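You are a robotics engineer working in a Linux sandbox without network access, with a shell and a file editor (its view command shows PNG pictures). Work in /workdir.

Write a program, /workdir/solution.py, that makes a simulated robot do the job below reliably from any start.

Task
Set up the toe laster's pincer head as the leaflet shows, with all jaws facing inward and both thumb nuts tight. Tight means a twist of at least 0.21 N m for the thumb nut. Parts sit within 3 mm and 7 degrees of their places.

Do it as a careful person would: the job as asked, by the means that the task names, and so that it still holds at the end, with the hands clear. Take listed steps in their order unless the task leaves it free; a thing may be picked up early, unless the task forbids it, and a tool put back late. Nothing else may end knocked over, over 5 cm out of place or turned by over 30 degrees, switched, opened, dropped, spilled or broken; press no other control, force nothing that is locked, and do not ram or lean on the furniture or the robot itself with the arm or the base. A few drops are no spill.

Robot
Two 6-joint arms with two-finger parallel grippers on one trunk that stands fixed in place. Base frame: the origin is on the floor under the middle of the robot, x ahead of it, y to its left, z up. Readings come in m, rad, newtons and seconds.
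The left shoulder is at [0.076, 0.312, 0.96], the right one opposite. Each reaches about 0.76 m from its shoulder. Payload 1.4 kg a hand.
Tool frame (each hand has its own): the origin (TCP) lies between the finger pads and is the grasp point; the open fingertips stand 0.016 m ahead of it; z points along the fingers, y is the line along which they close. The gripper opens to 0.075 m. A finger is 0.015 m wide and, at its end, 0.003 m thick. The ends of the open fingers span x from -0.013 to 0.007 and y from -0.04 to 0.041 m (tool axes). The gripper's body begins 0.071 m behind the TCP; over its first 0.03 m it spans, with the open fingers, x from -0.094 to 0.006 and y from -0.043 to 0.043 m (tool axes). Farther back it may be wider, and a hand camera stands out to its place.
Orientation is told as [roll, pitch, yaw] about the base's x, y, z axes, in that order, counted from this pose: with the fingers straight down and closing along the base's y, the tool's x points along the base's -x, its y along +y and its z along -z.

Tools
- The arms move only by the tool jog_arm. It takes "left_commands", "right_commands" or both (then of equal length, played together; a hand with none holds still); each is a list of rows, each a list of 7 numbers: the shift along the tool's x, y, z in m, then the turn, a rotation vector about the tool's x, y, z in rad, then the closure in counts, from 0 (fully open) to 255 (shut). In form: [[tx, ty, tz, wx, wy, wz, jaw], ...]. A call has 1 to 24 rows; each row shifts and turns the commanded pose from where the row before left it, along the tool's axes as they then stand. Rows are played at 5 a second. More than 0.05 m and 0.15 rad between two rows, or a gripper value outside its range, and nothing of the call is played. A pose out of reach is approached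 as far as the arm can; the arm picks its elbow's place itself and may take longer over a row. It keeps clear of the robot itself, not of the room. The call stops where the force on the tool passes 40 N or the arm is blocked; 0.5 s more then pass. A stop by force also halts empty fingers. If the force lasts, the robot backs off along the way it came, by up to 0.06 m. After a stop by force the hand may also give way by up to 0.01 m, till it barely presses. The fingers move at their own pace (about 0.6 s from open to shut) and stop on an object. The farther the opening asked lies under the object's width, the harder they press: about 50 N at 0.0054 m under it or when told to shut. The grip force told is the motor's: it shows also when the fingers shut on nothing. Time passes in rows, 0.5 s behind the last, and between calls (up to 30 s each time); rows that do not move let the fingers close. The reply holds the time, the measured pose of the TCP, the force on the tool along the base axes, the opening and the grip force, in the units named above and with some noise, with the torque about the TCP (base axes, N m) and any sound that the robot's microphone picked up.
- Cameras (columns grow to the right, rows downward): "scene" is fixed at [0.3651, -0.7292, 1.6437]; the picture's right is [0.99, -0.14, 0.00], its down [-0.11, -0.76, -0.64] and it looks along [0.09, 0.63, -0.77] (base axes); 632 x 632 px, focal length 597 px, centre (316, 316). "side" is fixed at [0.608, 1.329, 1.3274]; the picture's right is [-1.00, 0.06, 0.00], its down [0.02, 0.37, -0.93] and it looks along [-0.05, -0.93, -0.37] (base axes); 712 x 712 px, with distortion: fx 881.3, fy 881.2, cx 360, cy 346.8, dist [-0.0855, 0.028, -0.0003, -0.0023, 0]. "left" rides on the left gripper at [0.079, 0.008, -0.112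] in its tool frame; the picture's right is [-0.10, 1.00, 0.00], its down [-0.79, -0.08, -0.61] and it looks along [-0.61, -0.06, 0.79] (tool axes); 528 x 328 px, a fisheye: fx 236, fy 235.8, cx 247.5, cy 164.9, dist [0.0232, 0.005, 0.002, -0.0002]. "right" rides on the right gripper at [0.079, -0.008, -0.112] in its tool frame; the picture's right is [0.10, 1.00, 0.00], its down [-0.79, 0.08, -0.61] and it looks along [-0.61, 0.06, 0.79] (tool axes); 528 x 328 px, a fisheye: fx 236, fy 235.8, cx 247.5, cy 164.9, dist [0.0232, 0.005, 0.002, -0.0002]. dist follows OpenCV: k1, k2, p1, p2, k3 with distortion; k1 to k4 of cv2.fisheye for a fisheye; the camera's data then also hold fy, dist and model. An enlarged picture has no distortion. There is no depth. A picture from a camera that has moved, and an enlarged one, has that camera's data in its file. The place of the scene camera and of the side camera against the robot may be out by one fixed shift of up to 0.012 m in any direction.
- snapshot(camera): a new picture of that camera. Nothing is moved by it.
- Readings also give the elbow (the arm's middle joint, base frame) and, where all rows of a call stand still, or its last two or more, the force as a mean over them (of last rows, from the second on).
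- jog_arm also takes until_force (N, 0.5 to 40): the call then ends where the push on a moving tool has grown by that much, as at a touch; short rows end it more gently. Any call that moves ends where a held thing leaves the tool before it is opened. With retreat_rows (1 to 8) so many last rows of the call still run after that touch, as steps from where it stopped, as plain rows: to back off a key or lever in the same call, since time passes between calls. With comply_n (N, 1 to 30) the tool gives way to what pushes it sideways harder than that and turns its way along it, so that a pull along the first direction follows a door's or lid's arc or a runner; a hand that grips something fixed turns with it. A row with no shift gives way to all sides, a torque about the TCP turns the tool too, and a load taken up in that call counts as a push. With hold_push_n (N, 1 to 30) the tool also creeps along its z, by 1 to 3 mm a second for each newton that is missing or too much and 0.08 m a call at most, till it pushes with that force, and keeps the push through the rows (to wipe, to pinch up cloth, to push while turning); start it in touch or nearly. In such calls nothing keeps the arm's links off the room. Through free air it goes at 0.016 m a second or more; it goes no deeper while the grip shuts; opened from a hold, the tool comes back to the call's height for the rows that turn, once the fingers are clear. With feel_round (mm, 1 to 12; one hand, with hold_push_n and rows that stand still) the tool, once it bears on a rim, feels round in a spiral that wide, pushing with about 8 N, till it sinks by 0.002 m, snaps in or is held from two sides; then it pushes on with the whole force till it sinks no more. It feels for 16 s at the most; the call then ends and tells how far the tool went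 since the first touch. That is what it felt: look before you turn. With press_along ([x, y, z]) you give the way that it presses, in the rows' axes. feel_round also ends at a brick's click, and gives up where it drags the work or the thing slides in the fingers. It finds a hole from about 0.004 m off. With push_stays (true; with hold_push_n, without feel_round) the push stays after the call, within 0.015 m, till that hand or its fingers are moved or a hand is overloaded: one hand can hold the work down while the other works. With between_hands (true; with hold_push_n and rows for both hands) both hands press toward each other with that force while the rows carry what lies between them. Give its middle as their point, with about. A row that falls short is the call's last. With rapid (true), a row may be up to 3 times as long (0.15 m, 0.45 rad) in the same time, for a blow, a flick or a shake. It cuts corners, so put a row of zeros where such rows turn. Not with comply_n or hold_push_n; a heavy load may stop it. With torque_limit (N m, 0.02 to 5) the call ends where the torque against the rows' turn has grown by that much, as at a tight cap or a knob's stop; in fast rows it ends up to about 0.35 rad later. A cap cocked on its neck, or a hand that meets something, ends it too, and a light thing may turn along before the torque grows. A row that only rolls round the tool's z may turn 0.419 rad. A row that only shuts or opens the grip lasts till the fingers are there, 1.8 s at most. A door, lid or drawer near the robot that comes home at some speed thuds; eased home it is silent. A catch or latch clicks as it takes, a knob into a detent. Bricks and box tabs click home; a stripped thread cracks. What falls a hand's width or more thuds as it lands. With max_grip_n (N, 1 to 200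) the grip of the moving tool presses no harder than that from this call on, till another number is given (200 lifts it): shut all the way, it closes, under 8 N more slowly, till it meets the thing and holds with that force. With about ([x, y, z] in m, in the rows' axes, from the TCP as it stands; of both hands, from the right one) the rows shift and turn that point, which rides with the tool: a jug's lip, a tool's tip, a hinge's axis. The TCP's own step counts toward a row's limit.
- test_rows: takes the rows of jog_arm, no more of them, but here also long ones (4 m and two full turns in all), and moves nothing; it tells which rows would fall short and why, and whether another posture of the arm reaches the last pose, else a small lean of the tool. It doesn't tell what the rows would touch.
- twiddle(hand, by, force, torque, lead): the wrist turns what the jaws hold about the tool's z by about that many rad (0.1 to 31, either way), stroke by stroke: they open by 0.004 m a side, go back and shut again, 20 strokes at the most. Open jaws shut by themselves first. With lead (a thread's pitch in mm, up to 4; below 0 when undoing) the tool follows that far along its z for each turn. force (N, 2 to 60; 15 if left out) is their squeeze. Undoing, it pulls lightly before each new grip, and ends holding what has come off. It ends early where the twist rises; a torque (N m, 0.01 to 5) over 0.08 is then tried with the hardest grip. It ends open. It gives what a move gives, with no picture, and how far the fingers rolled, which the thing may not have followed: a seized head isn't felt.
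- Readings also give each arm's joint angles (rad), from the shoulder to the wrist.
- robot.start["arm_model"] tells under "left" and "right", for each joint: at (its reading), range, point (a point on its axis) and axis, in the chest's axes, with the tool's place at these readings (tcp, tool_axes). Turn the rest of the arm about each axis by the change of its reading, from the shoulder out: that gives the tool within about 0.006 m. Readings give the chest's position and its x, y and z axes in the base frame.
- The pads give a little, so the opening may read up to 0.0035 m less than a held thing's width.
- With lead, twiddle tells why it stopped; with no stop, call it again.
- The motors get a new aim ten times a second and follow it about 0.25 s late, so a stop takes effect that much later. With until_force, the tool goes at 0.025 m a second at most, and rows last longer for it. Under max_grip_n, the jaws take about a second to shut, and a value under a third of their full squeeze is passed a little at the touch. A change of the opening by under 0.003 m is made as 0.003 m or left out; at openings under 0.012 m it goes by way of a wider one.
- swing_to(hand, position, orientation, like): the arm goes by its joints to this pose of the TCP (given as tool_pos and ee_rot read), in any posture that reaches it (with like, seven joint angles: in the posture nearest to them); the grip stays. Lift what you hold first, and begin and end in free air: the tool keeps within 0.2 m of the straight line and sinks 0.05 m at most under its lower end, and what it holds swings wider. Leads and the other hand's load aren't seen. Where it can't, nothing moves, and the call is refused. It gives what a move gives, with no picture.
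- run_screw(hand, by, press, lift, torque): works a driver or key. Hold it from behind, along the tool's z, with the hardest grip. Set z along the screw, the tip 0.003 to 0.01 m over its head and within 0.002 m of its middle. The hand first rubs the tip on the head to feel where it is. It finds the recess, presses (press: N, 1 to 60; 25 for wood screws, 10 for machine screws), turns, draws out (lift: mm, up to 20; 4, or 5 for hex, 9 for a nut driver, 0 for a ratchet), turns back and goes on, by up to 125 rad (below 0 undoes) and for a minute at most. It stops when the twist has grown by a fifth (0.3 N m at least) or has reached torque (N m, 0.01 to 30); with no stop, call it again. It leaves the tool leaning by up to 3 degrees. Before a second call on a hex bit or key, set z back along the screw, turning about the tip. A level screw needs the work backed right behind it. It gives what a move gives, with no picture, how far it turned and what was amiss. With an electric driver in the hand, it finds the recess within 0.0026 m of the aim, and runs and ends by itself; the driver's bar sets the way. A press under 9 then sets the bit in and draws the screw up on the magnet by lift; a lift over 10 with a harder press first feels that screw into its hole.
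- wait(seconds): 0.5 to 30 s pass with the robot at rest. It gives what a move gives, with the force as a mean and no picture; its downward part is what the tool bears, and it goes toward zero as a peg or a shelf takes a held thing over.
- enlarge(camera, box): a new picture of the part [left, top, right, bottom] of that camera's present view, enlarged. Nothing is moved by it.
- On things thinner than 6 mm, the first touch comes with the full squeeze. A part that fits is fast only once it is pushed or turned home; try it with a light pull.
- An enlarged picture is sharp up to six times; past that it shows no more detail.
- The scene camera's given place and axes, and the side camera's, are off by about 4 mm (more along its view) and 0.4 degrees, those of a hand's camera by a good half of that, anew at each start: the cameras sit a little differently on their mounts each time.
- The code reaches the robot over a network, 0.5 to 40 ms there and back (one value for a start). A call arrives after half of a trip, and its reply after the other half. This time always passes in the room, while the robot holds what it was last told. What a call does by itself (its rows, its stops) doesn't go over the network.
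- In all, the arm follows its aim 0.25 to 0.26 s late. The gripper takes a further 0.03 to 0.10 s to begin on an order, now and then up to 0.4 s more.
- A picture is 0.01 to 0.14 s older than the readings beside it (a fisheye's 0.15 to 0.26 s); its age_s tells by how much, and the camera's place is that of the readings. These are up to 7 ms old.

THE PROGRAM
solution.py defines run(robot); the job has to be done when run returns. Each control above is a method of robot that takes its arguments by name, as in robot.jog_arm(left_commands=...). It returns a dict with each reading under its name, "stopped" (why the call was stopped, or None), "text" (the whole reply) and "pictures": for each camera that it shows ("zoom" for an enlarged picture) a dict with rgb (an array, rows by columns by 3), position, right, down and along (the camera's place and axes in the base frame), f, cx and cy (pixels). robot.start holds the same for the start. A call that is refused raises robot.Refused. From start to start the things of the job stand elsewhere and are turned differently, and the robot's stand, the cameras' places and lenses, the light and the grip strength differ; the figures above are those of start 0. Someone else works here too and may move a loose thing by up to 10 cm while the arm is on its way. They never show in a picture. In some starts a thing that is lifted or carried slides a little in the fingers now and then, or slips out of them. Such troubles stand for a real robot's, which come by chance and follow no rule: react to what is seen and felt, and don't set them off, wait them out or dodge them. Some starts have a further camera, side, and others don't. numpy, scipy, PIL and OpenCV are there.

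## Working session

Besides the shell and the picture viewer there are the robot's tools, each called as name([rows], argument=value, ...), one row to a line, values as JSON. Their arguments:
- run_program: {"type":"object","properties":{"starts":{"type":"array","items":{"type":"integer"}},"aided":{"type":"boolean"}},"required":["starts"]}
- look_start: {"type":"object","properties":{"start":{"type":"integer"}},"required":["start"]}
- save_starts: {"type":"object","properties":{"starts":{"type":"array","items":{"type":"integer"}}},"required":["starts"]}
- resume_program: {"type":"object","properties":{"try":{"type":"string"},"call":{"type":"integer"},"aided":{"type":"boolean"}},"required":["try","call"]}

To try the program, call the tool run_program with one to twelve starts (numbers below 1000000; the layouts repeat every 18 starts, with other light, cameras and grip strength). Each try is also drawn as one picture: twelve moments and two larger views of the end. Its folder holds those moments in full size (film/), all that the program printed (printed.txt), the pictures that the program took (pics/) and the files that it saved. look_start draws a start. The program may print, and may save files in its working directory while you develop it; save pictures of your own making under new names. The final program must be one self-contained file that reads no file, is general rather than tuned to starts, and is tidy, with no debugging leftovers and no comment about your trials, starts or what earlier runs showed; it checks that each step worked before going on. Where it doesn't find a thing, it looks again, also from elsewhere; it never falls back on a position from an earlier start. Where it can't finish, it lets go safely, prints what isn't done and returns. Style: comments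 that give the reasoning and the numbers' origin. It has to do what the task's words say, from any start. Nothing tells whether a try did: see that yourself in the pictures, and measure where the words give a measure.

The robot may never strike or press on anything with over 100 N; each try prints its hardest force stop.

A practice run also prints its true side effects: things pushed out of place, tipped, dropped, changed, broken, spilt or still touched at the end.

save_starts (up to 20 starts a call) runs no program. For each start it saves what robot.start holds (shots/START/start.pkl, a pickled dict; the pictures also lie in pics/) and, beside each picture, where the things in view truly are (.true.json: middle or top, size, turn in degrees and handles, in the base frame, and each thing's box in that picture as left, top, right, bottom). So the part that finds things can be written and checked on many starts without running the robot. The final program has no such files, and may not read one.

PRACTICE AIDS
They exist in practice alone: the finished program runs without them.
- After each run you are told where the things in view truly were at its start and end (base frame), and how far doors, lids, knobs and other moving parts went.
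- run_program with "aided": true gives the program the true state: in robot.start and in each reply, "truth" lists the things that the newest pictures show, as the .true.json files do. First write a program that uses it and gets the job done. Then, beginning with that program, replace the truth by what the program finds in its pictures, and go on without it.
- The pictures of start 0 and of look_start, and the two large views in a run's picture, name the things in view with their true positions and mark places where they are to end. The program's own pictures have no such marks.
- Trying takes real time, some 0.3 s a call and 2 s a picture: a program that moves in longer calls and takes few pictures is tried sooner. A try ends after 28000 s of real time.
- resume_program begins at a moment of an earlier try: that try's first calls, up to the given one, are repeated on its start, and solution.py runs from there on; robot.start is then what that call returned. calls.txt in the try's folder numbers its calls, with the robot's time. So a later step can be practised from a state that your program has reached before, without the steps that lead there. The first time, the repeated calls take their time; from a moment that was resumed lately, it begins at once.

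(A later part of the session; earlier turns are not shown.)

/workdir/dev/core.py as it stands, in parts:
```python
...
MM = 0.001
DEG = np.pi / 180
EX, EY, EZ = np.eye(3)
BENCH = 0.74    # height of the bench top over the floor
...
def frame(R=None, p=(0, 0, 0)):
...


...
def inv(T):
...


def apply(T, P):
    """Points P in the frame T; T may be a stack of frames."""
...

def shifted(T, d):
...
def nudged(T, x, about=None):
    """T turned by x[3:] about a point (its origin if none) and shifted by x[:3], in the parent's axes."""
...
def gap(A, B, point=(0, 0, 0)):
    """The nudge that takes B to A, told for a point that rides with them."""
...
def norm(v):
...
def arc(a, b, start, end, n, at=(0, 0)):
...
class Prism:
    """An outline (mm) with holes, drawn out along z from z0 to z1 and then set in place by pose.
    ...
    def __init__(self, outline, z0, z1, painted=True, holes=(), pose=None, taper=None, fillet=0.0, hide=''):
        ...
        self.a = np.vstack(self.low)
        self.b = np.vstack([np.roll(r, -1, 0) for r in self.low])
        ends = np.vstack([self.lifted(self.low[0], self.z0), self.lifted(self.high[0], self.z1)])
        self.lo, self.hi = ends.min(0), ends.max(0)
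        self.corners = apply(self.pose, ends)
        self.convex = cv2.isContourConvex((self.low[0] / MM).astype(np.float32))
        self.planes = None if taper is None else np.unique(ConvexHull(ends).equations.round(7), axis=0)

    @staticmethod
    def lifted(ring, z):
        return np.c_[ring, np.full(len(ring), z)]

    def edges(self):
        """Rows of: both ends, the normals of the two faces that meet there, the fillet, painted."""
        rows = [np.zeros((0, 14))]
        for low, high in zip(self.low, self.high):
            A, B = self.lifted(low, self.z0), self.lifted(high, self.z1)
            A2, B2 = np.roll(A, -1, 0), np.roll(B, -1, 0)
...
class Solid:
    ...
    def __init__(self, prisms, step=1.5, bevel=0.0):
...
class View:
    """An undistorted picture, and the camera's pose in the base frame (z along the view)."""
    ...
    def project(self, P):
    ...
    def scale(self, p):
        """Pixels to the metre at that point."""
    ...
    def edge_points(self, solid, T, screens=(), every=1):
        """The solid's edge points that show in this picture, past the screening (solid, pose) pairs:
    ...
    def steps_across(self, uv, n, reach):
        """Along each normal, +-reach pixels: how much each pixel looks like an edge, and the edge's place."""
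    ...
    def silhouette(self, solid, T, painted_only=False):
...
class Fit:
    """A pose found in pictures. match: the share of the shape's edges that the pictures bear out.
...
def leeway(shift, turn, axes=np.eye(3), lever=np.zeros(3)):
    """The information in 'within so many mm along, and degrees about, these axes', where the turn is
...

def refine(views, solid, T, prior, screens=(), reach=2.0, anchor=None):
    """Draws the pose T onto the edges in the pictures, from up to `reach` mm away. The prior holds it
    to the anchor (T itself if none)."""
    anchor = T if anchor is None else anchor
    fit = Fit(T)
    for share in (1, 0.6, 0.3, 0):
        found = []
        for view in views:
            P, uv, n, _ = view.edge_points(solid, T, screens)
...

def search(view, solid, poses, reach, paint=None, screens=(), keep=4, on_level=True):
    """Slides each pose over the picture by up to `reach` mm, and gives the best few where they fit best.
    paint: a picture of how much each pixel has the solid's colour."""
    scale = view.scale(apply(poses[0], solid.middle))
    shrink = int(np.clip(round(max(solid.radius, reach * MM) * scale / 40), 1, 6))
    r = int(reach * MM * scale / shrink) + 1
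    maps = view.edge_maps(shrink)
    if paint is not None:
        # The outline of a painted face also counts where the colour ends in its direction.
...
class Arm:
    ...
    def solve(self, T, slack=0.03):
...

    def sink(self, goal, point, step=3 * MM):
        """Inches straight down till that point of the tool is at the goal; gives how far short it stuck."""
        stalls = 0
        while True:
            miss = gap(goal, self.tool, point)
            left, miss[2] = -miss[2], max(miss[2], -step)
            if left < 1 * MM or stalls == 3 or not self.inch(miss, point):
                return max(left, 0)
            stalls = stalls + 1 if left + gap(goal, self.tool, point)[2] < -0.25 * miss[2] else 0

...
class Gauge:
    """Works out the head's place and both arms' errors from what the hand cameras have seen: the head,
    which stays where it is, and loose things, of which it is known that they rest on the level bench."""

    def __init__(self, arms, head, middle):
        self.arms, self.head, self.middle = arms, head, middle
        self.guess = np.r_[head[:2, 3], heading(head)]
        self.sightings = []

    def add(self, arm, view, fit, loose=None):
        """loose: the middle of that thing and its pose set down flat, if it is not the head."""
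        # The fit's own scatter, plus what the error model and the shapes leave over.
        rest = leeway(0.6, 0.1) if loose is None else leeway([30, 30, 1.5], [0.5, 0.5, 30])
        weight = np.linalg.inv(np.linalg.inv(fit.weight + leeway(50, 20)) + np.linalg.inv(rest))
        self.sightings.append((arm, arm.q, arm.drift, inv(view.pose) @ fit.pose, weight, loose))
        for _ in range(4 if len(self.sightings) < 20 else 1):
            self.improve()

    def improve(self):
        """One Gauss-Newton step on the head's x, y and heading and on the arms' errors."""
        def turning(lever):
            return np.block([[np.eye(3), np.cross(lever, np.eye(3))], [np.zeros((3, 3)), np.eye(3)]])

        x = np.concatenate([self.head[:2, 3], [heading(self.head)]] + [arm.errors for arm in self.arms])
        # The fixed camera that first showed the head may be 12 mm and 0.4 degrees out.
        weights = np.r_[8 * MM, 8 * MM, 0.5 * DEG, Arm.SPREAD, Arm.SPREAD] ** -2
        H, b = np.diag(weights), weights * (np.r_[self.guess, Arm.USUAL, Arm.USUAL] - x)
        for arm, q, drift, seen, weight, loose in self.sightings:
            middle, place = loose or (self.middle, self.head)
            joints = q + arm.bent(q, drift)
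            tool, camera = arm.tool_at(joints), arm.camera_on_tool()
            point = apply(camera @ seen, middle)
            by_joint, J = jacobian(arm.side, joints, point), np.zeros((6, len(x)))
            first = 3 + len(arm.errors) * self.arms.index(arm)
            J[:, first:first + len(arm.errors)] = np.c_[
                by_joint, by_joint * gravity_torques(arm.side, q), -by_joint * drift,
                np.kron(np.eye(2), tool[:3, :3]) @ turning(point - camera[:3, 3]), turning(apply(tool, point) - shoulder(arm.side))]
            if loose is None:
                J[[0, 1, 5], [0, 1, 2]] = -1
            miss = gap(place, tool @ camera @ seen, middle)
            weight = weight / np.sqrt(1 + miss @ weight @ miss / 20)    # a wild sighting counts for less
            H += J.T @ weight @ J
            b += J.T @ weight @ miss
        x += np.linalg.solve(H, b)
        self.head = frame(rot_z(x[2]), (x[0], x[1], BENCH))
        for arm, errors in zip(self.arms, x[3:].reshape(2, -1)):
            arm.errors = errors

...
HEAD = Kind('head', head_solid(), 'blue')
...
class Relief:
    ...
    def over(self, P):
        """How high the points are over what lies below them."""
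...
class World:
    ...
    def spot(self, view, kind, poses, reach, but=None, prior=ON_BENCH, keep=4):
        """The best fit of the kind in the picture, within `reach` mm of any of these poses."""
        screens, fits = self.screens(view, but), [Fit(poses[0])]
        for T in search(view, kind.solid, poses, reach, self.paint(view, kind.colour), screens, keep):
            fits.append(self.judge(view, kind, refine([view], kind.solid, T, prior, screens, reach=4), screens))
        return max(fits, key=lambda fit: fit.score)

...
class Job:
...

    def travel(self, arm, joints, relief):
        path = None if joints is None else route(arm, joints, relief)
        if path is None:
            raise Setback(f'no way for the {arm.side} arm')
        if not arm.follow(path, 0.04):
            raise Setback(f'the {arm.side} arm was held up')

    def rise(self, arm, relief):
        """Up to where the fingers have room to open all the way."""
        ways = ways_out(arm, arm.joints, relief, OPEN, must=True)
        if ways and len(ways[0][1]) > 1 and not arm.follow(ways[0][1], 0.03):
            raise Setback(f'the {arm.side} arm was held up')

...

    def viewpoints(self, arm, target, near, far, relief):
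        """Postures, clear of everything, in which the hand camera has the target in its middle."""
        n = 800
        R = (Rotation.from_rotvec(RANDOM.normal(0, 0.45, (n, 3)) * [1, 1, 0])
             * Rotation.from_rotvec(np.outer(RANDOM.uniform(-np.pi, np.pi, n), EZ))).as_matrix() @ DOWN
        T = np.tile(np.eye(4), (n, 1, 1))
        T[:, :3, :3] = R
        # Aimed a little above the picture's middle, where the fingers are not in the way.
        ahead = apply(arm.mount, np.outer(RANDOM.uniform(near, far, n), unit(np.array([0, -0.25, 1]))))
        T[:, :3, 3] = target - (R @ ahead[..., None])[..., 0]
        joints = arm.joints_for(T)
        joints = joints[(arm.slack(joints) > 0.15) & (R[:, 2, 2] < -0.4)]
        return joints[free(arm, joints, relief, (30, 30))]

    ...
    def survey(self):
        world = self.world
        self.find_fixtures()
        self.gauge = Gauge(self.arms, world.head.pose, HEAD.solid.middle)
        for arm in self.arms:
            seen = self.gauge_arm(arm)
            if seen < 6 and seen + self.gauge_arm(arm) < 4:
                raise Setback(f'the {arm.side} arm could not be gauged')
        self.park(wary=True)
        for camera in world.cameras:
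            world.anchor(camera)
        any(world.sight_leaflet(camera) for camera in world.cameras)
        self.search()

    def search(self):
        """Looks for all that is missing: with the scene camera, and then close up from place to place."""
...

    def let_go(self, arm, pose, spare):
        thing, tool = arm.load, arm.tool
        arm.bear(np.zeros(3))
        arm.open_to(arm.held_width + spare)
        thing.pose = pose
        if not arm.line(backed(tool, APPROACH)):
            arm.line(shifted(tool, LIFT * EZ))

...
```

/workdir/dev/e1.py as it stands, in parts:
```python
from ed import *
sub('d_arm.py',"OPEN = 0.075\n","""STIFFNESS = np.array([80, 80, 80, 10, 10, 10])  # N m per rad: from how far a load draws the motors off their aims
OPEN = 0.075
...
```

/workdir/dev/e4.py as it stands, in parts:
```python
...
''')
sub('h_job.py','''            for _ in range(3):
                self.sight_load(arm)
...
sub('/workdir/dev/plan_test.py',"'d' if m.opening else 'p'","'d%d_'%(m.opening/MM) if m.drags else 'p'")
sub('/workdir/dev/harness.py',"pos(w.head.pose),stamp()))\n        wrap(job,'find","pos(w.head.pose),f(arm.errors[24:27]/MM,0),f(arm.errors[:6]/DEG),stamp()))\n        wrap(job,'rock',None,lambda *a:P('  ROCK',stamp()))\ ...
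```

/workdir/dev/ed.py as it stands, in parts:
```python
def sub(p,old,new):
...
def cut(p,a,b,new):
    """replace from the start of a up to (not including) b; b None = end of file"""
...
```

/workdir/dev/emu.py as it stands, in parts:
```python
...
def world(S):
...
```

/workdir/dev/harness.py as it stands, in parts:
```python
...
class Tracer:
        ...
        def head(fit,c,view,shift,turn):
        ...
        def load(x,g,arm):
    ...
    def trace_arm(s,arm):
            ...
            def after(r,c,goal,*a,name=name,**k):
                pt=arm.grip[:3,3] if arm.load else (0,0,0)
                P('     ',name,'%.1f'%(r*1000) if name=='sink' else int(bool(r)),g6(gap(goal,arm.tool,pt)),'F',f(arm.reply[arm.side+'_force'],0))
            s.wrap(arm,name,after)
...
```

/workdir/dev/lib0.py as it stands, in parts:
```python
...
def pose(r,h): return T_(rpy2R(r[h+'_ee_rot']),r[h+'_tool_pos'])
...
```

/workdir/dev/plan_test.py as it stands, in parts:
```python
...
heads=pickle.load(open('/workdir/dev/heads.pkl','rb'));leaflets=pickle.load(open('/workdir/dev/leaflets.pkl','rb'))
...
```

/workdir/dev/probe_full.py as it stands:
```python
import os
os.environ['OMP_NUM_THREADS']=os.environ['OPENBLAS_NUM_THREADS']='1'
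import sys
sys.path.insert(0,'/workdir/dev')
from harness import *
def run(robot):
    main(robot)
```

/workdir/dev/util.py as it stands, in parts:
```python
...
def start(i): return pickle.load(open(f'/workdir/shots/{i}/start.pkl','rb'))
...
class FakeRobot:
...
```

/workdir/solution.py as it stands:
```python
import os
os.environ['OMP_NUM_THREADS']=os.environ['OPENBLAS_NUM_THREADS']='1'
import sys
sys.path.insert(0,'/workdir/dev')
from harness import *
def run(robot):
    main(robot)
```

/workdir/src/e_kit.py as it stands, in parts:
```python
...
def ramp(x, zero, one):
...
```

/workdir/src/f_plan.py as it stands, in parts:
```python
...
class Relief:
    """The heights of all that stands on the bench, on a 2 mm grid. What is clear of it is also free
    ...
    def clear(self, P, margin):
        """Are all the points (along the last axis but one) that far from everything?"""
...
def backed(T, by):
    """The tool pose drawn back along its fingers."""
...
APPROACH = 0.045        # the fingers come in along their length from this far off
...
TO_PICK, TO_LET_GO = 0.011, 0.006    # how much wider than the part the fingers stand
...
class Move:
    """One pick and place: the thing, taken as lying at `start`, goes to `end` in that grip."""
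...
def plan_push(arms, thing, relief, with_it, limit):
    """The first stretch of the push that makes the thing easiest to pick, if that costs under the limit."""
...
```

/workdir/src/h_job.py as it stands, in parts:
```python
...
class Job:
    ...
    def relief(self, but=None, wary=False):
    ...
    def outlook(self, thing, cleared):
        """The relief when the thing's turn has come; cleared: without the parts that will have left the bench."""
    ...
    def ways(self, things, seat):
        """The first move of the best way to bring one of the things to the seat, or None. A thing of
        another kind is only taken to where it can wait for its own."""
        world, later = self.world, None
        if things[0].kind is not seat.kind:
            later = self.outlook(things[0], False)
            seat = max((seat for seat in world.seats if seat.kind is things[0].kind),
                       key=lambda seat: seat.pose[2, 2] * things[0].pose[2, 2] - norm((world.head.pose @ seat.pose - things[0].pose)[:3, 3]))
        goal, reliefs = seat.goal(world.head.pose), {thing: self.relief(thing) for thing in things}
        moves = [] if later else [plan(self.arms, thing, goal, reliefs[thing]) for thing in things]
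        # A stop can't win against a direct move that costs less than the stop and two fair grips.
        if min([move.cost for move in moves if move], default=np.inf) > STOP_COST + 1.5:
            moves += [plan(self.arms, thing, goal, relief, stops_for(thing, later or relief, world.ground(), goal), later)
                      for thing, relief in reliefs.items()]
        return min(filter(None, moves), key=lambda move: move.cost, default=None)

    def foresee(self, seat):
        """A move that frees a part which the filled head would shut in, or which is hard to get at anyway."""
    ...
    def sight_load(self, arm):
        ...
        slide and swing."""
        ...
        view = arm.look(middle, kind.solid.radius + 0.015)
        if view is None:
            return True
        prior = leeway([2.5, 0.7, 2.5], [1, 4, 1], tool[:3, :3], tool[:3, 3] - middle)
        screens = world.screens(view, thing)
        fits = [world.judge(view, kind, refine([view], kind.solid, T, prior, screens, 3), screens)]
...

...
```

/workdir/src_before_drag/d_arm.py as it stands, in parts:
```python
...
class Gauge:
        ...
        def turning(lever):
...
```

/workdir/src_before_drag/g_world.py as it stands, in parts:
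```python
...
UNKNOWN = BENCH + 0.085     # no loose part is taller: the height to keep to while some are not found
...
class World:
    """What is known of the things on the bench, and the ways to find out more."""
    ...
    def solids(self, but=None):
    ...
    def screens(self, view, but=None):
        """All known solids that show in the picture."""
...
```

```bash
cd /workdir/dev; export OMP_NUM_THREADS=1 OPENBLAS_NUM_THREADS=1; cp core.py core_old.py; cat > e5.py <<'E'
from ed import *
import glob
cut('c_vision.py','def refine(','def search(','''def refine(view, solid, T, prior, screens, reach=2.0):
    """Draws the pose T onto the edges in the picture, from up to `reach` mm away; the prior holds it back."""
    first = T
    for share in (1, 0.6, 0.3, 0):
        P, uv, n, _ = view.edge_points(solid, T, screens)
        if len(P) < 12:
            return Fit(T)
        px = int(np.clip(share * reach * MM * view.scale(apply(T, solid.middle)), 4, 30))
        strength, place = view.steps_across(uv, n, px)
        for narrow in (2, 2.5, 3, 4):
            middle, W, sigma = apply(T, solid.middle), apply(T, P), max(px / narrow, 1.2)
            now = ((view.project(W) - uv) * n).sum(1)
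            vote = strength * np.exp(-0.5 * ((place - now[:, None]) / sigma) ** 2)
            best = np.arange(len(P)), vote.argmax(1)
            w = vote[best] / (vote.sum(1) + 0.15) * strength[best]
            C = apply(inv(view.pose), W)
            g = (np.c_[n, -(n * C[:, :2] / C[:, 2:]).sum(1)] * view.f / C[:, 2:]) @ view.pose[:3, :3].T
            J = np.c_[g, np.cross(W - middle, g)]
            # Points along one edge err together: about eight of them count as one measurement.
            Jw = J.T * w / sigma ** 2 / 8
            step = np.linalg.solve(Jw @ J + prior, Jw @ (place[best] - now) + prior @ gap(first, T, solid.middle))
            T = nudged(T, step, middle)
    # A straight line in the picture fits the long sides of anything, so the edges of the direction that
    # fares worst count as much again as a third of all.
    match, facing = vote[best], (n @ arc(1, 1, 0, 0.75 * np.pi, 4).T) ** 4 + 0.02
    return Fit(T, 0.75 * match.mean() + 0.25 * (match @ facing / facing.sum(0)).min(), len(P), Jw @ J)


''')
for p in glob.glob('/workdir/src/*.py'):
    s=open(p).read();open(p,'w').write(s.replace('refine([view],','refine(view,'))
cut('d_arm.py','''    """Works out the head's place''','''    def __init__(self, arms, head''','''    """Works out the head's place and both arms' errors from how the hand cameras have seen the head."""

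''')
cut('d_arm.py','    def add(self, arm, view','    def improve','''    def add(self, arm, view, fit):
        # The fit's own scatter, plus what the error model and the shapes leave over.
        weight = np.linalg.inv(np.linalg.inv(fit.weight + leeway(50, 20)) + np.linalg.inv(leeway(0.6, 0.1)))
        self.sightings.append((arm, arm.q, arm.drift, inv(view.pose) @ fit.pose, weight))
        for _ in range(4):
            self.improve()

''')
sub('d_arm.py','''weight, loose in self.sightings:
            middle, place = loose or (self.middle, self.head)
''','''weight in self.sightings:
''')
sub('d_arm.py','point = apply(camera @ seen, middle)','point = apply(camera @ seen, HEAD.solid.middle)')
sub('d_arm.py','''            if loose is None:
                J[[0, 1, 5], [0, 1, 2]] = -1
            miss = gap(place, tool @ camera @ seen, middle)''','''            J[[0, 1, 5], [0, 1, 2]] = -1
            miss = gap(self.head, tool @ camera @ seen, HEAD.solid.middle)''')
sub('d_arm.py','''    def __init__(self, arms, head, middle):
        self.arms, self.head, self.middle = arms, head, middle''','''    def __init__(self, arms, head):
        self.arms, self.head = arms, head''')
sub('h_job.py','Gauge(self.arms, world.head.pose, HEAD.solid.middle)','Gauge(self.arms, world.head.pose)')
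sub('d_arm.py','def sink(self, goal, point, step=3 * MM):','def sink(self, goal, point):')
sub('d_arm.py','"""Inches straight down till that point of the tool is at the goal; gives how far short it stuck."""','"""Inches straight down, 3 mm at a time, till that point of the tool is at the goal or sticks."""')
sub('d_arm.py','max(miss[2], -step)','max(miss[2], -3 * MM)')
sub('d_arm.py','                return max(left, 0)\n','                return\n')
sub('/workdir/dev/harness.py',"'%.1f'%(r*1000) if name=='sink' else int(bool(r))","int(bool(r))")
for name in ('travel(self, arm, joints, relief)','rise(self, arm, relief)','viewpoints(self, arm, target, near, far, relief)','let_go(self, arm, pose, spare)'):
    sub('h_job.py','    def '+name,'    @staticmethod\n    def '+name.replace('self, ',''))
E
python3 e5.py; python3 build.py; awk 'length>128{print FILENAME":"FNR": "$0}' ../src/*.py | cut -c8-
```

```text
b_models.py:54:     return Solid([Prism(ring, 0, 19, holes=[box_ring(12.6, 12.6)], hide='t'), Prism(ring, 19, 20, hide='bt'), Prism(top, 20, 38, hide='b'),
d_arm.py:382:                 np.kron(np.eye(2), tool[:3, :3]) @ turning(point - camera[:3, 3]), turning(apply(tool, point) - shoulder(arm.side))]
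e_kit.py:15:     'cream': lambda a, b, light: ramp(light, 0.15, 0.35) * ramp(a, 0, -0.06) * ramp(a, -0.3, -0.2) * ramp(b - 1.7 * a, -0.05, 0.05),
e_kit.py:117:            [((-8, 0, 10), EY, 47.5, 0), ((-8, 0, 14), EY, 47.5, 0.2), ((-24, 0, 13), EY, 46.5, 0.4), ((10, 0, 15), EY, 46.7, 0.6),
f_plan.py:152:         return Move(costs[g], arms[g // count], thing, grips.poses[g % count], grips.widths[g % count], starts[g], poses[g], is_last)
f_plan.py:199:                       for tilt, n in ((0, 1), (20, 8), (35, 12), (45, 16), (55, 16)) for k in range(n) for roll in range(0, 360, 30)])
f_plan.py:213:     ahead = [np.where(SHUT_TIPS[..., 2] - lowest < height, SHUT_TIPS @ way, -9).max(1) for height in (4 * MM, min(tall - 3 * MM, 0.02))]
f_plan.py:219:     return np.vstack([shifted(T, height * EZ) for height in heights]), np.concatenate([costs + 40 * height for height in heights])
f_plan.py:346:         near, grazes = ((n > 0) * np.r_[0, np.cumsum(~free(arm, path, relief, margin)[1:])] for margin in (Relief.FAIR, Relief.BARE))
g_world.py:113:         rim = cv2.dilate(shape.astype(np.uint8), np.ones((2 * width + 1,) * 2, np.uint8)) > view.silhouette(kind.solid, fit.pose)
g_world.py:208:         counts = [len(view.edge_points(thing.kind.solid, thing.pose, screens)[0]) for screens in (self.screens(view, thing), ())] if view else [0, 0]
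g_world.py:257:         return flat or (-12 * MM < lowest < 4 * MM and not Relief(self.solids(), 0).clear(P, (6, 5)) and P[:, 2].min() < UNKNOWN + 0.02)
g_world.py:266:             trials += [(lambda kind: kind.turned(kind.rests, 15), relief, loose, 6), (lambda kind: kind.askew, relief, loose, 16)]
h_job.py:199:                        key=lambda seat: seat.pose[2, 2] * things[0].pose[2, 2] - norm((world.head.pose @ seat.pose - things[0].pose)[:3, 3]))
h_job.py:229:         move = self.foresee(seat) or self.ways(things, seat) or plan_push(self.arms, things[0], self.relief(things[0]), self.relief(), 9)
h_job.py:460:         path = arm.joints_for(np.array([nudged(arm.tool, np.array([0, 0, -MM, 0, 0, -a * DEG]), nut[:3, 3]) for a in range(0, 181, 10)]))
h_job.py:462:         points = [arm_points(arm, arm.joints_for(backed(arm.tool_at(path), by)), arm.width + TO_LET_GO) for by in (-MM, APPROACH)]
h_job.py:478:         self.travel(arm, arm.solve(backed(shifted(world.head.pose @ seat.pose, height * EZ) @ stroke[0], APPROACH), 0), self.relief())
```

```bash
cd /workdir/dev; export OMP_NUM_THREADS=1 OPENBLAS_NUM_THREADS=1; cat > e6.py <<'E'
from ed import *
sub('b_models.py',"Prism(ring, 19, 20, hide='bt'), Prism(top, 20, 38, hide='b'),\n                  Prism(span","Prism(ring, 19, 20, hide='bt'),\n                  Prism(top, 20, 38, hide='b'), Prism(span")
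sub('d_arm.py',"turning(point - camera[:3, 3]), turning(apply","turning(point - camera[:3, 3]),\n                turning(apply")
sub('e_kit.py',"'cream': lambda a, b, light: ramp(light, 0.15, 0.35) * ramp(a, 0, -0.06) * ramp(a, -0.3, -0.2) * ramp(b - 1.7 * a, -0.05, 0.05),","'cream': lambda a, b, light: (ramp(light, 0.15, 0.35) * ramp(a, 0, -0.06) * ramp(a, -0.3, -0.2)\n                                  * ramp(b - 1.7 * a, -0.05, 0.05)),")
sub('e_kit.py',"46.5, 0.4), ((10, 0, 15), EY, 46.7, 0.6),\n            ((14","46.5, 0.4),\n            ((10, 0, 15), EY, 46.7, 0.6), ((14")
sub('f_plan.py',"        return Move(costs[g], arms[g // count], thing, grips.poses[g % count], grips.widths[g % count], starts[g], poses[g], is_last)","        arm, grip, width = arms[g // count], grips.poses[g % count], grips.widths[g % count]\n        return Move(costs[g], arm, thing, grip, width, starts[g], poses[g], is_last)")
sub('f_plan.py',"(55, 16)) for k in range(n) for roll","(55, 16))\n                      for k in range(n) for roll")
sub('f_plan.py',"-9).max(1) for height in (4","-9).max(1)\n             for height in (4")
sub('f_plan.py',"    return np.vstack([shifted(T, height * EZ) for height in heights]), np.concatenate([costs + 40 * height for height in heights])","    return np.vstack([shifted(T, h * EZ) for h in heights]), np.concatenate([costs + 40 * h for h in heights])")
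sub('f_plan.py',"margin)[1:])] for margin in","margin)[1:])]\n                        for margin in")
sub('g_world.py',"        rim = cv2.dilate(shape.astype(np.uint8), np.ones((2 * width + 1,) * 2, np.uint8)) > view.silhouette(kind.solid, fit.pose)","        swollen = cv2.dilate(shape.astype(np.uint8), np.ones((2 * width + 1,) * 2, np.uint8))\n        rim = swollen > view.silhouette(kind.solid, fit.pose)")
sub('g_world.py',"""        counts = [len(view.edge_points(thing.kind.solid, thing.pose, screens)[0]) for screens in (self.screens(view, thing), ())] if view else [0, 0]
        return counts[0] > 0.7 * counts[1]""","""        if view is None:
            return False
        shown, whole = (view.edge_points(thing.kind.solid, thing.pose, s)[0] for s in (self.screens(view, thing), ()))
        return len(shown) > 0.7 * len(whole)""")
sub('g_world.py',"        return flat or (-12 * MM < lowest < 4 * MM and not Relief(self.solids(), 0).clear(P, (6, 5)) and P[:, 2].min() < UNKNOWN + 0.02)","        return flat or (-12 * MM < lowest < 4 * MM and P[:, 2].min() < UNKNOWN + 0.02\n                        and not Relief(self.solids(), 0).clear(P, (6, 5)))")
sub('g_world.py',"relief, loose, 6), (lambda","relief, loose, 6),\n                       (lambda")
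sub('h_job.py',"""        world, later = self.world, None
        if things[0].kind is not seat.kind:
            later = self.outlook(things[0], False)
            seat = max((seat for seat in world.seats if seat.kind is things[0].kind),
                       key=lambda seat: seat.pose[2, 2] * things[0].pose[2, 2] - norm((world.head.pose @ seat.pose - things[0].pose)[:3, 3]))
""","""        world, later = self.world, None
        if things[0].kind is not seat.kind:
            later, T = self.outlook(things[0], False), inv(world.head.pose) @ things[0].pose
            seat = max((seat for seat in world.seats if seat.kind is things[0].kind),
                       key=lambda seat: seat.pose[2, 2] * T[2, 2] - norm((seat.pose - T)[:3, 3]))
""")
sub('h_job.py',"        move = self.foresee(seat) or self.ways(things, seat) or plan_push(self.arms, things[0], self.relief(things[0]), self.relief(), 9)","        move = (self.foresee(seat) or self.ways(things, seat)\n                or plan_push(self.arms, things[0], self.relief(things[0]), self.relief(), 9))")
sub('h_job.py',"-a * DEG]), nut[:3, 3]) for a in range(0, 181, 10)]))","-a * DEG]), nut[:3, 3])\n                                        for a in range(0, 181, 10)]))")
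sub('h_job.py',"arm.width + TO_LET_GO) for by in (-MM","arm.width + TO_LET_GO)\n                  for by in (-MM")
sub('h_job.py',"        self.travel(arm, arm.solve(backed(shifted(world.head.pose @ seat.pose, height * EZ) @ stroke[0], APPROACH), 0), self.relief())","        tool = shifted(world.head.pose @ seat.pose, height * EZ) @ stroke[0]\n        self.travel(arm, arm.solve(backed(tool, APPROACH), 0), self.relief())")
E
python3 e6.py; python3 build.py; python3 dead.py; cat > t12.py <<'E'
from util import *
import core_old
r=FakeRobot(5);w=World(r);v=View(r.start['pictures']['scene']);heads=pickle.load(open('heads.pkl','rb'))
T=shifted(frame(None,(*heads[5][:2,3],BENCH)),np.array([3,2,0])*MM)
a=refine(v,HEAD.solid,T,leeway(20,2),(),10);b=core_old.refine([v],HEAD.solid,T,leeway(20,2),(),10)
print(abs(a.pose-b.pose).max(),a.match,b.match,a.points,b.points,abs(a.weight/b.weight-1).max())
E
python3 t12.py; python3 plan_test.py 10:8:-3; python3 build.py final; python3 -c "print([(n,n%18) for n in (199,200,201,203,204,206)])"
```

```text
never read: ['_', '__init__']
long lines []
0.0 0.5043928657770761 0.5043928657770761 1609 1609 0.0
10:8:-3: to:(in)L3.1d45_50@120/39>(in)L2.3d75_50@180/20>(th)R3.3d75_50@-90/55>R4.3/0>R0.9/30 co:R3.8/29 co:L6.9/10>R3.8/29 si:R1.4/30 si:R3.2/29 si:L3.2/0>R0.2/10 si:R4.5/45 in:L4.1/40 la:R1.2/10 wi:L14.3/40>L8.2/20>L3.0/30 wi:R2.4/10 th:R2.4/30~l26 th:R4.6/50~r34 44s
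[(199, 1), (200, 2), (201, 3), (203, 5), (204, 6), (206, 8)]
```

run_program(starts=[199,200])

```text
start 199: the program ran to its end; ended at 1508 s after 1089 calls; force stops 0; side effects: none; picture: runs/045_start199/film.png
truly, at the start (base frame, m): toe pincer middle [0.394, -0.17, 0.777], turned -94.0 degrees; corner pincer middle [0.205, 0.14, 0.777], turned -112.0 degrees; corner pincer middle [0.446, -0.18, 0.777], turned 50.0 degrees; side pincer middle [0.246, 0.344, 0.783], turned -90.0 degrees; side pincer middle [0.214, -0.2, 0.783], turned -82.0 degrees; side pincer middle [0.246, 0.252, 0.783], turned -90.0 degrees; side pincer middle [0.246, 0.206, 0.783], turned -90.0 degrees; insole pad middle [0.322, 0.493, 0.75], turned -126.0 degrees; last guide middle [0.216, -0.025, 0.759], turned -169.0 degrees; wiper plate middle [0.471, 0.366, 0.745], turned 170.0 degrees; wiper plate middle [0.44, -0.364, 0.745], turned 92.0 degrees; thumb nut middle [0.399, 0.163, 0.748], turned 20.0 degrees; thumb nut middle [0.51, -0.168, 0.748], turned -86.0 degrees; pincer holder middle [0.25, 0.275, 0.75], turned -90.0 degrees; pincer holder middle [0.226, -0.254, 0.75], turned -82.0 degrees
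truly, at the end (base frame, m): toe pincer middle [0.448, 0.0, 0.789], turned -90.0 degrees; corner pincer middle [0.432, 0.034, 0.789], turned -43.0 degrees; corner pincer middle [0.432, -0.034, 0.789], turned -137.0 degrees; side pincer middle [0.355, -0.054, 0.789], turned 170.0 degrees; side pincer middle [0.355, 0.053, 0.789], turned 10.0 degrees; side pincer middle [0.396, 0.053, 0.789], turned -13.0 degrees; side pincer middle [0.396, -0.053, 0.789], turned -167.0 degrees; insole pad middle [0.385, 0.0, 0.8], turned -91.0 degrees; last guide middle [0.29, 0.0, 0.799], turned -90.0 degrees; wiper plate middle [0.415, 0.07, 0.833], turned -90.0 degrees; wiper plate middle [0.415, -0.07, 0.833], turned 90.0 degrees; thumb nut middle [0.347, 0.112, 0.846], turned -2.0 degrees; thumb nut middle [0.347, -0.112, 0.846], turned -6.0 degrees; pincer holder middle [0.249, 0.275, 0.75], turned -90.0 degrees; pincer holder middle [0.226, -0.254, 0.75], turned -82.0 degrees
Setback: the wiper plate does not go into its place.
The head is set up and both thumb nuts are tight.

start 200: the program ran to its end; ended at 1490 s after 960 calls; force stops 0; side effects: none; picture: runs/045_start200/film.png
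truly, at the start (base frame, m): toe pincer middle [0.569, -0.534, 0.777], turned 112.0 degrees; corner pincer middle [0.602, 0.08, 0.777], turned -134.0 degrees; corner pincer middle [0.29, -0.235, 0.777], turned 66.0 degrees; side pincer middle [0.352, 0.215, 0.783], turned -101.0 degrees; side pincer middle [0.379, -0.336, 0.783], turned -97.0 degrees; side pincer middle [0.334, 0.125, 0.783], turned -101.0 degrees; side pincer middle [0.325, 0.08, 0.783], turned -101.0 degrees; insole pad middle [0.45, 0.099, 0.75], turned -155.0 degrees; last guide middle [0.475, -0.29, 0.759], turned -4.0 degrees; wiper plate middle [0.513, 0.276, 0.745], turned -86.0 degrees; wiper plate middle [0.524, -0.418, 0.745], turned 89.0 degrees; thumb nut middle [0.669, 0.101, 0.748], turned 101.0 degrees; thumb nut middle [0.331, -0.118, 0.748], turned -131.0 degrees; pincer holder middle [0.343, 0.147, 0.75], turned -101.0 degrees; pincer holder middle [0.376, -0.391, 0.75], turned -97.0 degrees
truly, at the end (base frame, m): toe pincer middle [0.548, -0.1, 0.789], turned -90.0 degrees; corner pincer middle [0.532, -0.134, 0.789], turned -138.0 degrees; corner pincer middle [0.532, -0.065, 0.789], turned -43.0 degrees; side pincer middle [0.455, -0.154, 0.789], turned 169.0 degrees; side pincer middle [0.496, -0.047, 0.789], turned -13.0 degrees; side pincer middle [0.455, -0.046, 0.789], turned 10.0 degrees; side pincer middle [0.496, -0.153, 0.789], turned -167.0 degrees; insole pad middle [0.485, -0.1, 0.8], turned -90.0 degrees; last guide middle [0.39, -0.1, 0.799], turned -90.0 degrees; wiper plate middle [0.515, -0.03, 0.833], turned -90.0 degrees; wiper plate middle [0.515, -0.17, 0.833], turned 90.0 degrees; thumb nut middle [0.447, -0.212, 0.846], turned 13.0 degrees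; thumb nut middle [0.447, 0.012, 0.846], turned -118.0 degrees; pincer holder middle [0.375, -0.391, 0.75], turned -96.0 degrees
The head is set up and both thumb nuts are tight.
```

```bash
cd /workdir; cp solution.py fallback_045.py; tail -5 runs/045_start199/calls.txt | cut -c1-200
```

```text
1085 1498.3 s swing_to
1086 1500.3 s jog_arm
1087 1500.3 s enlarge
1088 1505.9 s jog_arm
1089 1507.6 s jog_arm
```

View /workdir/runs/045_start199/film.png

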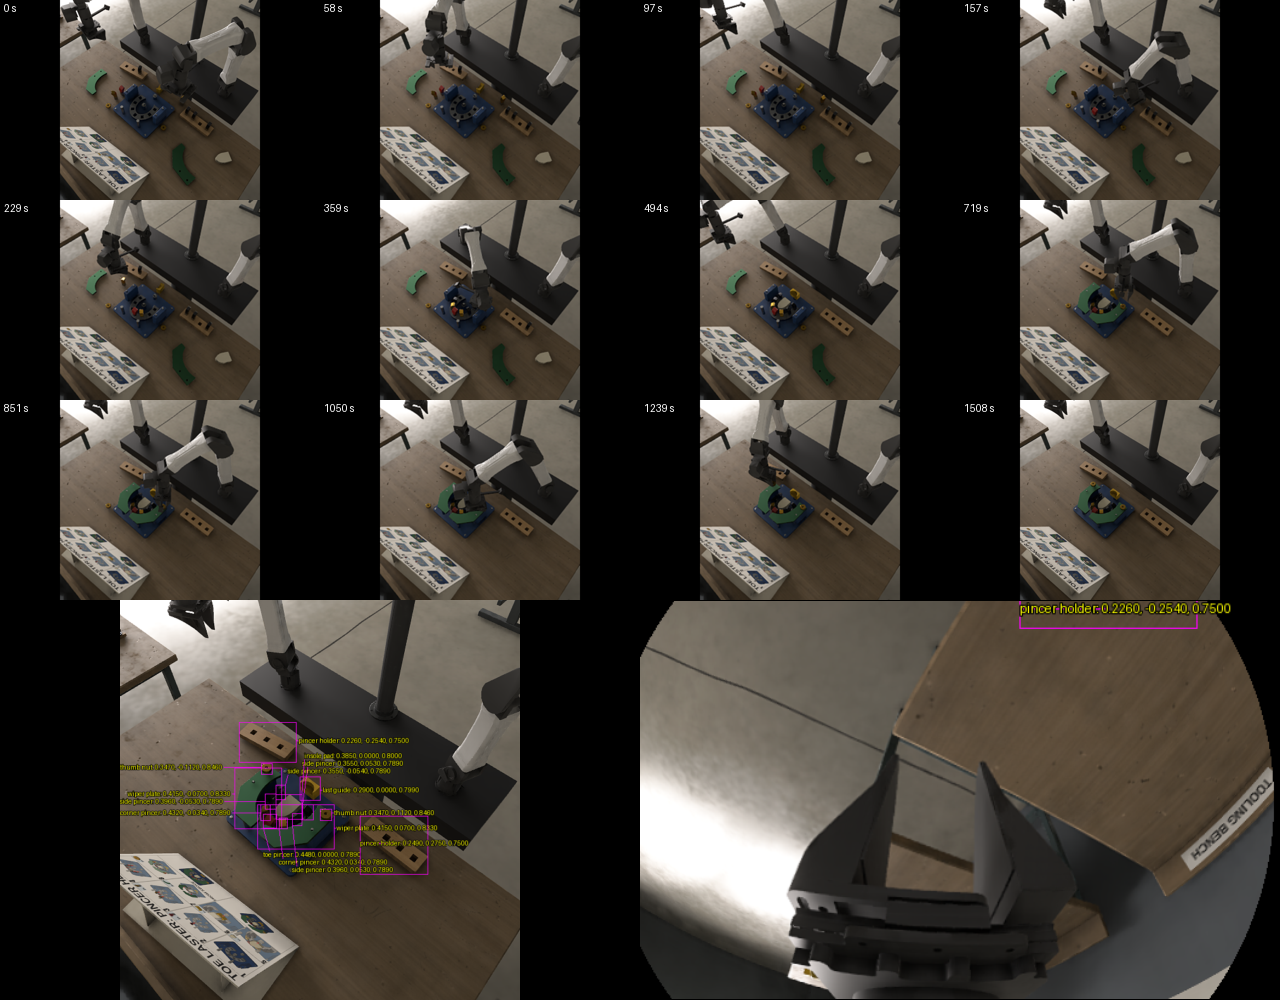

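```bash
cd /workdir/dev && cp probe_full.py ../solution.py; python3 -c "print([(n,n%18) for n in (125,201,203,204,206,207)])"
```

```text
[(125, 17), (201, 3), (203, 5), (204, 6), (206, 8), (207, 9)]
```

run_program(starts=[125,201,203,204,206,207], aided=true)

```text
start 125: the program ran to its end; ended at 1441 s after 887 calls; force stops 0; side effects: none; picture: runs/046_start125/film.png
truly, at the start (base frame, m): toe pincer middle [0.573, -0.624, 0.777], turned 15.0 degrees; corner pincer middle [0.469, 0.071, 0.777], turned 141.0 degrees; corner pincer middle [0.29, -0.318, 0.777], turned 45.0 degrees; side pincer middle [0.341, 0.186, 0.783], turned -75.0 degrees; side pincer middle [0.373, -0.437, 0.783], turned -94.0 degrees; side pincer middle [0.365, 0.098, 0.783], turned -75.0 degrees; side pincer middle [0.376, 0.053, 0.783], turned -75.0 degrees; insole pad middle [0.328, -0.131, 0.75], turned 164.0 degrees; last guide middle [0.604, -0.421, 0.759], turned 18.0 degrees; wiper plate middle [0.625, 0.155, 0.745], turned -62.0 degrees; wiper plate middle [0.52, -0.527, 0.745], turned 90.0 degrees; thumb nut middle [0.498, 0.003, 0.748], turned 48.0 degrees; thumb nut middle [0.584, -0.364, 0.748], turned 94.0 degrees; pincer holder middle [0.363, 0.121, 0.75], turned -75.0 degrees; pincer holder middle [0.373, -0.492, 0.75], turned -94.0 degrees
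truly, at the end (base frame, m): toe pincer middle [0.548, -0.2, 0.789], turned -90.0 degrees; corner pincer middle [0.532, -0.235, 0.789], turned -137.0 degrees; corner pincer middle [0.532, -0.166, 0.789], turned -43.0 degrees; side pincer middle [0.455, -0.254, 0.789], turned 169.0 degrees; side pincer middle [0.496, -0.147, 0.789], turned -13.0 degrees; side pincer middle [0.455, -0.146, 0.789], turned 10.0 degrees; side pincer middle [0.495, -0.253, 0.789], turned -167.0 degrees; insole pad middle [0.485, -0.2, 0.8], turned -89.0 degrees; last guide middle [0.39, -0.2, 0.799], turned -90.0 degrees; wiper plate middle [0.515, -0.13, 0.833], turned -90.0 degrees; wiper plate middle [0.515, -0.27, 0.833], turned 90.0 degrees; thumb nut middle [0.447, -0.312, 0.846], turned 28.0 degrees; thumb nut middle [0.447, -0.088, 0.846], turned -37.0 degrees; pincer holder middle [0.373, -0.492, 0.75], turned -94.0 degrees

start 201: the program ran to its end; ended at 1855 s after 1255 calls; force stops 0; side effects: none; picture: runs/046_start201/film.png
truly, at the start (base frame, m): toe pincer middle [0.317, -0.395, 0.777], turned 139.0 degrees; corner pincer middle [0.289, 0.331, 0.777], turned -159.0 degrees; corner pincer middle [0.45, -0.272, 0.777], turned 61.0 degrees; side pincer middle [0.258, 0.139, 0.783], turned -113.0 degrees; side pincer middle [0.204, -0.329, 0.783], turned -76.0 degrees; side pincer middle [0.222, 0.054, 0.783], turned -113.0 degrees; side pincer middle [0.204, 0.012, 0.783], turned -113.0 degrees; insole pad middle [0.383, 0.091, 0.75], turned -168.0 degrees; last guide middle [0.322, -0.452, 0.759], turned -179.0 degrees; wiper plate middle [0.476, 0.255, 0.745], turned 84.0 degrees; wiper plate middle [0.512, -0.444, 0.745],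 turned 98.0 degrees; thumb nut middle [0.554, 0.08, 0.748], turned 169.0 degrees; thumb nut middle [0.507, -0.334, 0.748], turned 67.0 degrees; pincer holder middle [0.235, 0.073, 0.75], turned -113.0 degrees; pincer holder middle [0.221, -0.381, 0.75], turned -76.0 degrees; leaflet middle [0.705, -0.133, 0.873], turned -89.0 degrees
truly, at the end (base frame, m): toe pincer middle [0.448, -0.1, 0.789], turned -90.0 degrees; corner pincer middle [0.432, -0.134, 0.789], turned -137.0 degrees; corner pincer middle [0.432, -0.066, 0.789], turned -43.0 degrees; side pincer middle [0.396, -0.153, 0.789], turned -167.0 degrees; side pincer middle [0.355, -0.154, 0.789], turned 169.0 degrees; side pincer middle [0.395, -0.047, 0.789], turned -14.0 degrees; side pincer middle [0.355, -0.046, 0.789], turned 11.0 degrees; insole pad middle [0.385, -0.1, 0.8], turned -90.0 degrees; last guide middle [0.29, -0.1, 0.799], turned -90.0 degrees; wiper plate middle [0.415, -0.03, 0.833], turned -90.0 degrees; wiper plate middle [0.415, -0.17, 0.833], turned 90.0 degrees; thumb nut middle [0.347, -0.212, 0.846], turned 65.0 degrees; thumb nut middle [0.347, 0.012, 0.846], turned -26.0 degrees; pincer holder middle [0.222, -0.381, 0.75], turned -77.0 degrees

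start 203: the program ran to its end; ended at 1705 s after 1057 calls; force stops 1, the hardest at 40 N; side effects: none; picture: runs/046_start203/film.png
truly, at the start (base frame, m): toe pincer middle [0.309, -0.224, 0.777], turned -58.0 degrees; corner pincer middle [0.465, 0.298, 0.777], turned 146.0 degrees; corner pincer middle [0.36, -0.437, 0.777], turned 40.0 degrees; side pincer middle [0.221, 0.323, 0.783], turned -85.0 degrees; side pincer middle [0.27, -0.263, 0.783], turned -89.0 degrees; side pincer middle [0.23, 0.232, 0.783], turned -85.0 degrees; side pincer middle [0.234, 0.186, 0.783], turned -85.0 degrees; insole pad middle [0.428, 0.17, 0.75], turned 79.0 degrees; last guide middle [0.232, -0.483, 0.759], turned 79.0 degrees; wiper plate middle [0.365, 0.365, 0.745], turned 173.0 degrees; wiper plate middle [0.506, -0.315, 0.745], turned 96.0 degrees; thumb nut middle [0.443, 0.232, 0.748], turned -90.0 degrees; thumb nut middle [0.201, -0.33, 0.748], turned 71.0 degrees; pincer holder middle [0.232, 0.255, 0.75], turned -85.0 degrees; pincer holder middle [0.276, -0.318, 0.75], turned -89.0 degrees; leaflet middle [0.66, 0.028, 0.873], turned -93.0 degrees
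truly, at the end (base frame, m): toe pincer middle [0.448, -0.05, 0.789], turned -90.0 degrees; corner pincer middle [0.432, -0.085, 0.789], turned -138.0 degrees; corner pincer middle [0.432, -0.016, 0.789], turned -43.0 degrees; side pincer middle [0.354, -0.104, 0.789], turned 171.0 degrees; side pincer middle [0.396, 0.003, 0.789], turned -13.0 degrees; side pincer middle [0.355, 0.003, 0.789], turned 11.0 degrees; side pincer middle [0.396, -0.103, 0.789], turned -167.0 degrees; insole pad middle [0.385, -0.05, 0.8], turned -90.0 degrees; last guide middle [0.29, -0.05, 0.799], turned -90.0 degrees; wiper plate middle [0.415, 0.02, 0.833], turned -90.0 degrees; wiper plate middle [0.415, -0.12, 0.833], turned 90.0 degrees; thumb nut middle [0.347, 0.062, 0.846], turned -105.0 degrees; thumb nut middle [0.347, -0.162, 0.846], turned -142.0 degrees; pincer holder middle [0.276, -0.318, 0.75], turned -89.0 degrees

start 204: the program ran to its end; ended at 1867 s after 1124 calls; force stops 0; side effects: none; picture: runs/046_start204/film.png
truly, at the start (base frame, m): toe pincer middle [0.431, -0.367, 0.777], turned -175.0 degrees; corner pincer middle [0.62, 0.032, 0.777], turned -117.0 degrees; corner pincer middle [0.521, -0.361, 0.777], turned -93.0 degrees; side pincer middle [0.342, 0.239, 0.783], turned -75.0 degrees; side pincer middle [0.33, -0.369, 0.783], turned -93.0 degrees; side pincer middle [0.365, 0.15, 0.783], turned -75.0 degrees; side pincer middle [0.377, 0.106, 0.783], turned -75.0 degrees; insole pad middle [0.469, 0.011, 0.75], turned 88.0 degrees; last guide middle [0.429, -0.617, 0.759], turned -88.0 degrees; wiper plate middle [0.6, 0.178, 0.745], turned -173.0 degrees; wiper plate middle [0.522, -0.498, 0.745], turned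 88.0 degrees; thumb nut middle [0.687, -0.097, 0.748], turned -123.0 degrees; thumb nut middle [0.341, -0.141, 0.748], turned -38.0 degrees; pincer holder middle [0.332, -0.425, 0.75], turned -93.0 degrees; pincer holder middle [0.364, 0.174, 0.75], turned -75.0 degrees
truly, at the end (base frame, m): toe pincer middle [0.548, -0.15, 0.789], turned -90.0 degrees; corner pincer middle [0.532, -0.184, 0.789], turned -136.0 degrees; corner pincer middle [0.532, -0.116, 0.789], turned -43.0 degrees; side pincer middle [0.454, -0.204, 0.789], turned 169.0 degrees; side pincer middle [0.495, -0.097, 0.789], turned -14.0 degrees; side pincer middle [0.455, -0.096, 0.789], turned 10.0 degrees; side pincer middle [0.495, -0.203, 0.789], turned -168.0 degrees; insole pad middle [0.485, -0.15, 0.8], turned -90.0 degrees; last guide middle [0.39, -0.15, 0.799], turned -91.0 degrees; wiper plate middle [0.515, -0.08, 0.833], turned -90.0 degrees; wiper plate middle [0.515, -0.22, 0.833], turned 90.0 degrees; thumb nut middle [0.447, -0.038, 0.846], turned -41.0 degrees; thumb nut middle [0.447, -0.262, 0.846], turned -94.0 degrees; pincer holder middle [0.331, -0.425, 0.75], turned -93.0 degrees

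start 206: the program ran to its end; ended at 1548 s after 914 calls; force stops 0; side effects: none; picture: runs/046_start206/film.png
truly, at the start (base frame, m): toe pincer middle [0.37, -0.253, 0.777], turned -60.0 degrees; corner pincer middle [0.318, 0.331, 0.777], turned 136.0 degrees; corner pincer middle [0.476, -0.251, 0.777], turned -44.0 degrees; side pincer middle [0.247, 0.224, 0.783], turned -80.0 degrees; side pincer middle [0.293, -0.364, 0.783], turned -87.0 degrees; side pincer middle [0.263, 0.134, 0.783], turned -80.0 degrees; side pincer middle [0.27, 0.088, 0.783], turned -80.0 degrees; insole pad middle [0.505, 0.092, 0.75], turned 45.0 degrees; last guide middle [0.462, -0.569, 0.759], turned 118.0 degrees; wiper plate middle [0.458, 0.319, 0.745], turned 98.0 degrees; wiper plate middle [0.519, -0.377, 0.745], turned 110.0 degrees; thumb nut middle [0.365, 0.09, 0.748], turned 148.0 degrees; thumb nut middle [0.247, -0.163, 0.748], turned 170.0 degrees; pincer holder middle [0.263, 0.157, 0.75], turned -80.0 degrees; pincer holder middle [0.3, -0.419, 0.75], turned -87.0 degrees
truly, at the end (base frame, m): toe pincer middle [0.498, -0.1, 0.789], turned -90.0 degrees; corner pincer middle [0.482, -0.135, 0.789], turned -137.0 degrees; corner pincer middle [0.482, -0.066, 0.789], turned -43.0 degrees; side pincer middle [0.405, -0.154, 0.789], turned 169.0 degrees; side pincer middle [0.446, -0.153, 0.789], turned -167.0 degrees; side pincer middle [0.445, -0.047, 0.789], turned -14.0 degrees; side pincer middle [0.404, -0.046, 0.789], turned 10.0 degrees; insole pad middle [0.435, -0.1, 0.8], turned -92.0 degrees; last guide middle [0.34, -0.1, 0.799], turned -90.0 degrees; wiper plate middle [0.465, -0.03, 0.833], turned -90.0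 degrees; wiper plate middle [0.465, -0.171, 0.833], turned 90.0 degrees; thumb nut middle [0.397, 0.012, 0.846], turned -3.0 degrees; thumb nut middle [0.397, -0.212, 0.846], turned 85.0 degrees; pincer holder middle [0.3, -0.419, 0.75], turned -87.0 degrees

start 207: the program ran to its end; ended at 1524 s after 971 calls; force stops 0; side effects: none; picture: runs/046_start207/film.png
truly, at the start (base frame, m): toe pincer middle [0.326, -0.299, 0.777], turned 164.0 degrees; corner pincer middle [0.241, 0.298, 0.777], turned -45.0 degrees; corner pincer middle [0.187, -0.43, 0.777], turned 130.0 degrees; side pincer middle [0.274, 0.238, 0.783], turned -96.0 degrees; side pincer middle [0.248, -0.31, 0.783], turned -88.0 degrees; side pincer middle [0.265, 0.146, 0.783], turned -96.0 degrees; side pincer middle [0.26, 0.101, 0.783], turned -96.0 degrees; insole pad middle [0.428, 0.099, 0.75], turned 60.0 degrees; last guide middle [0.642, -0.273, 0.759], turned -61.0 degrees; wiper plate middle [0.424, 0.215, 0.745], turned -91.0 degrees; wiper plate middle [0.488, -0.454, 0.745], turned 117.0 degrees; thumb nut middle [0.53, 0.325, 0.748], turned 25.0 degrees; thumb nut middle [0.492, -0.319, 0.748], turned 87.0 degrees; pincer holder middle [0.272, 0.169, 0.75], turned -96.0 degrees; pincer holder middle [0.255, -0.365, 0.75], turned -88.0 degrees
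truly, at the end (base frame, m): toe pincer middle [0.449, -0.1, 0.789], turned -90.0 degrees; corner pincer middle [0.432, -0.135, 0.789], turned -136.0 degrees; corner pincer middle [0.432, -0.066, 0.789], turned -43.0 degrees; side pincer middle [0.355, -0.154, 0.789], turned 170.0 degrees; side pincer middle [0.396, -0.047, 0.789], turned -13.0 degrees; side pincer middle [0.355, -0.046, 0.789], turned 11.0 degrees; side pincer middle [0.395, -0.153, 0.789], turned -167.0 degrees; insole pad middle [0.385, -0.1, 0.8], turned -91.0 degrees; last guide middle [0.29, -0.1, 0.799], turned -90.0 degrees; wiper plate middle [0.415, -0.03, 0.833], turned -90.0 degrees; wiper plate middle [0.415, -0.17, 0.833], turned 90.0 degrees; thumb nut middle [0.347, 0.012, 0.846], turned -8.0 degrees; thumb nut middle [0.347, -0.212, 0.846], turned 78.0 degrees; pincer holder middle [0.256, -0.364, 0.75], turned -87.0 degrees
```

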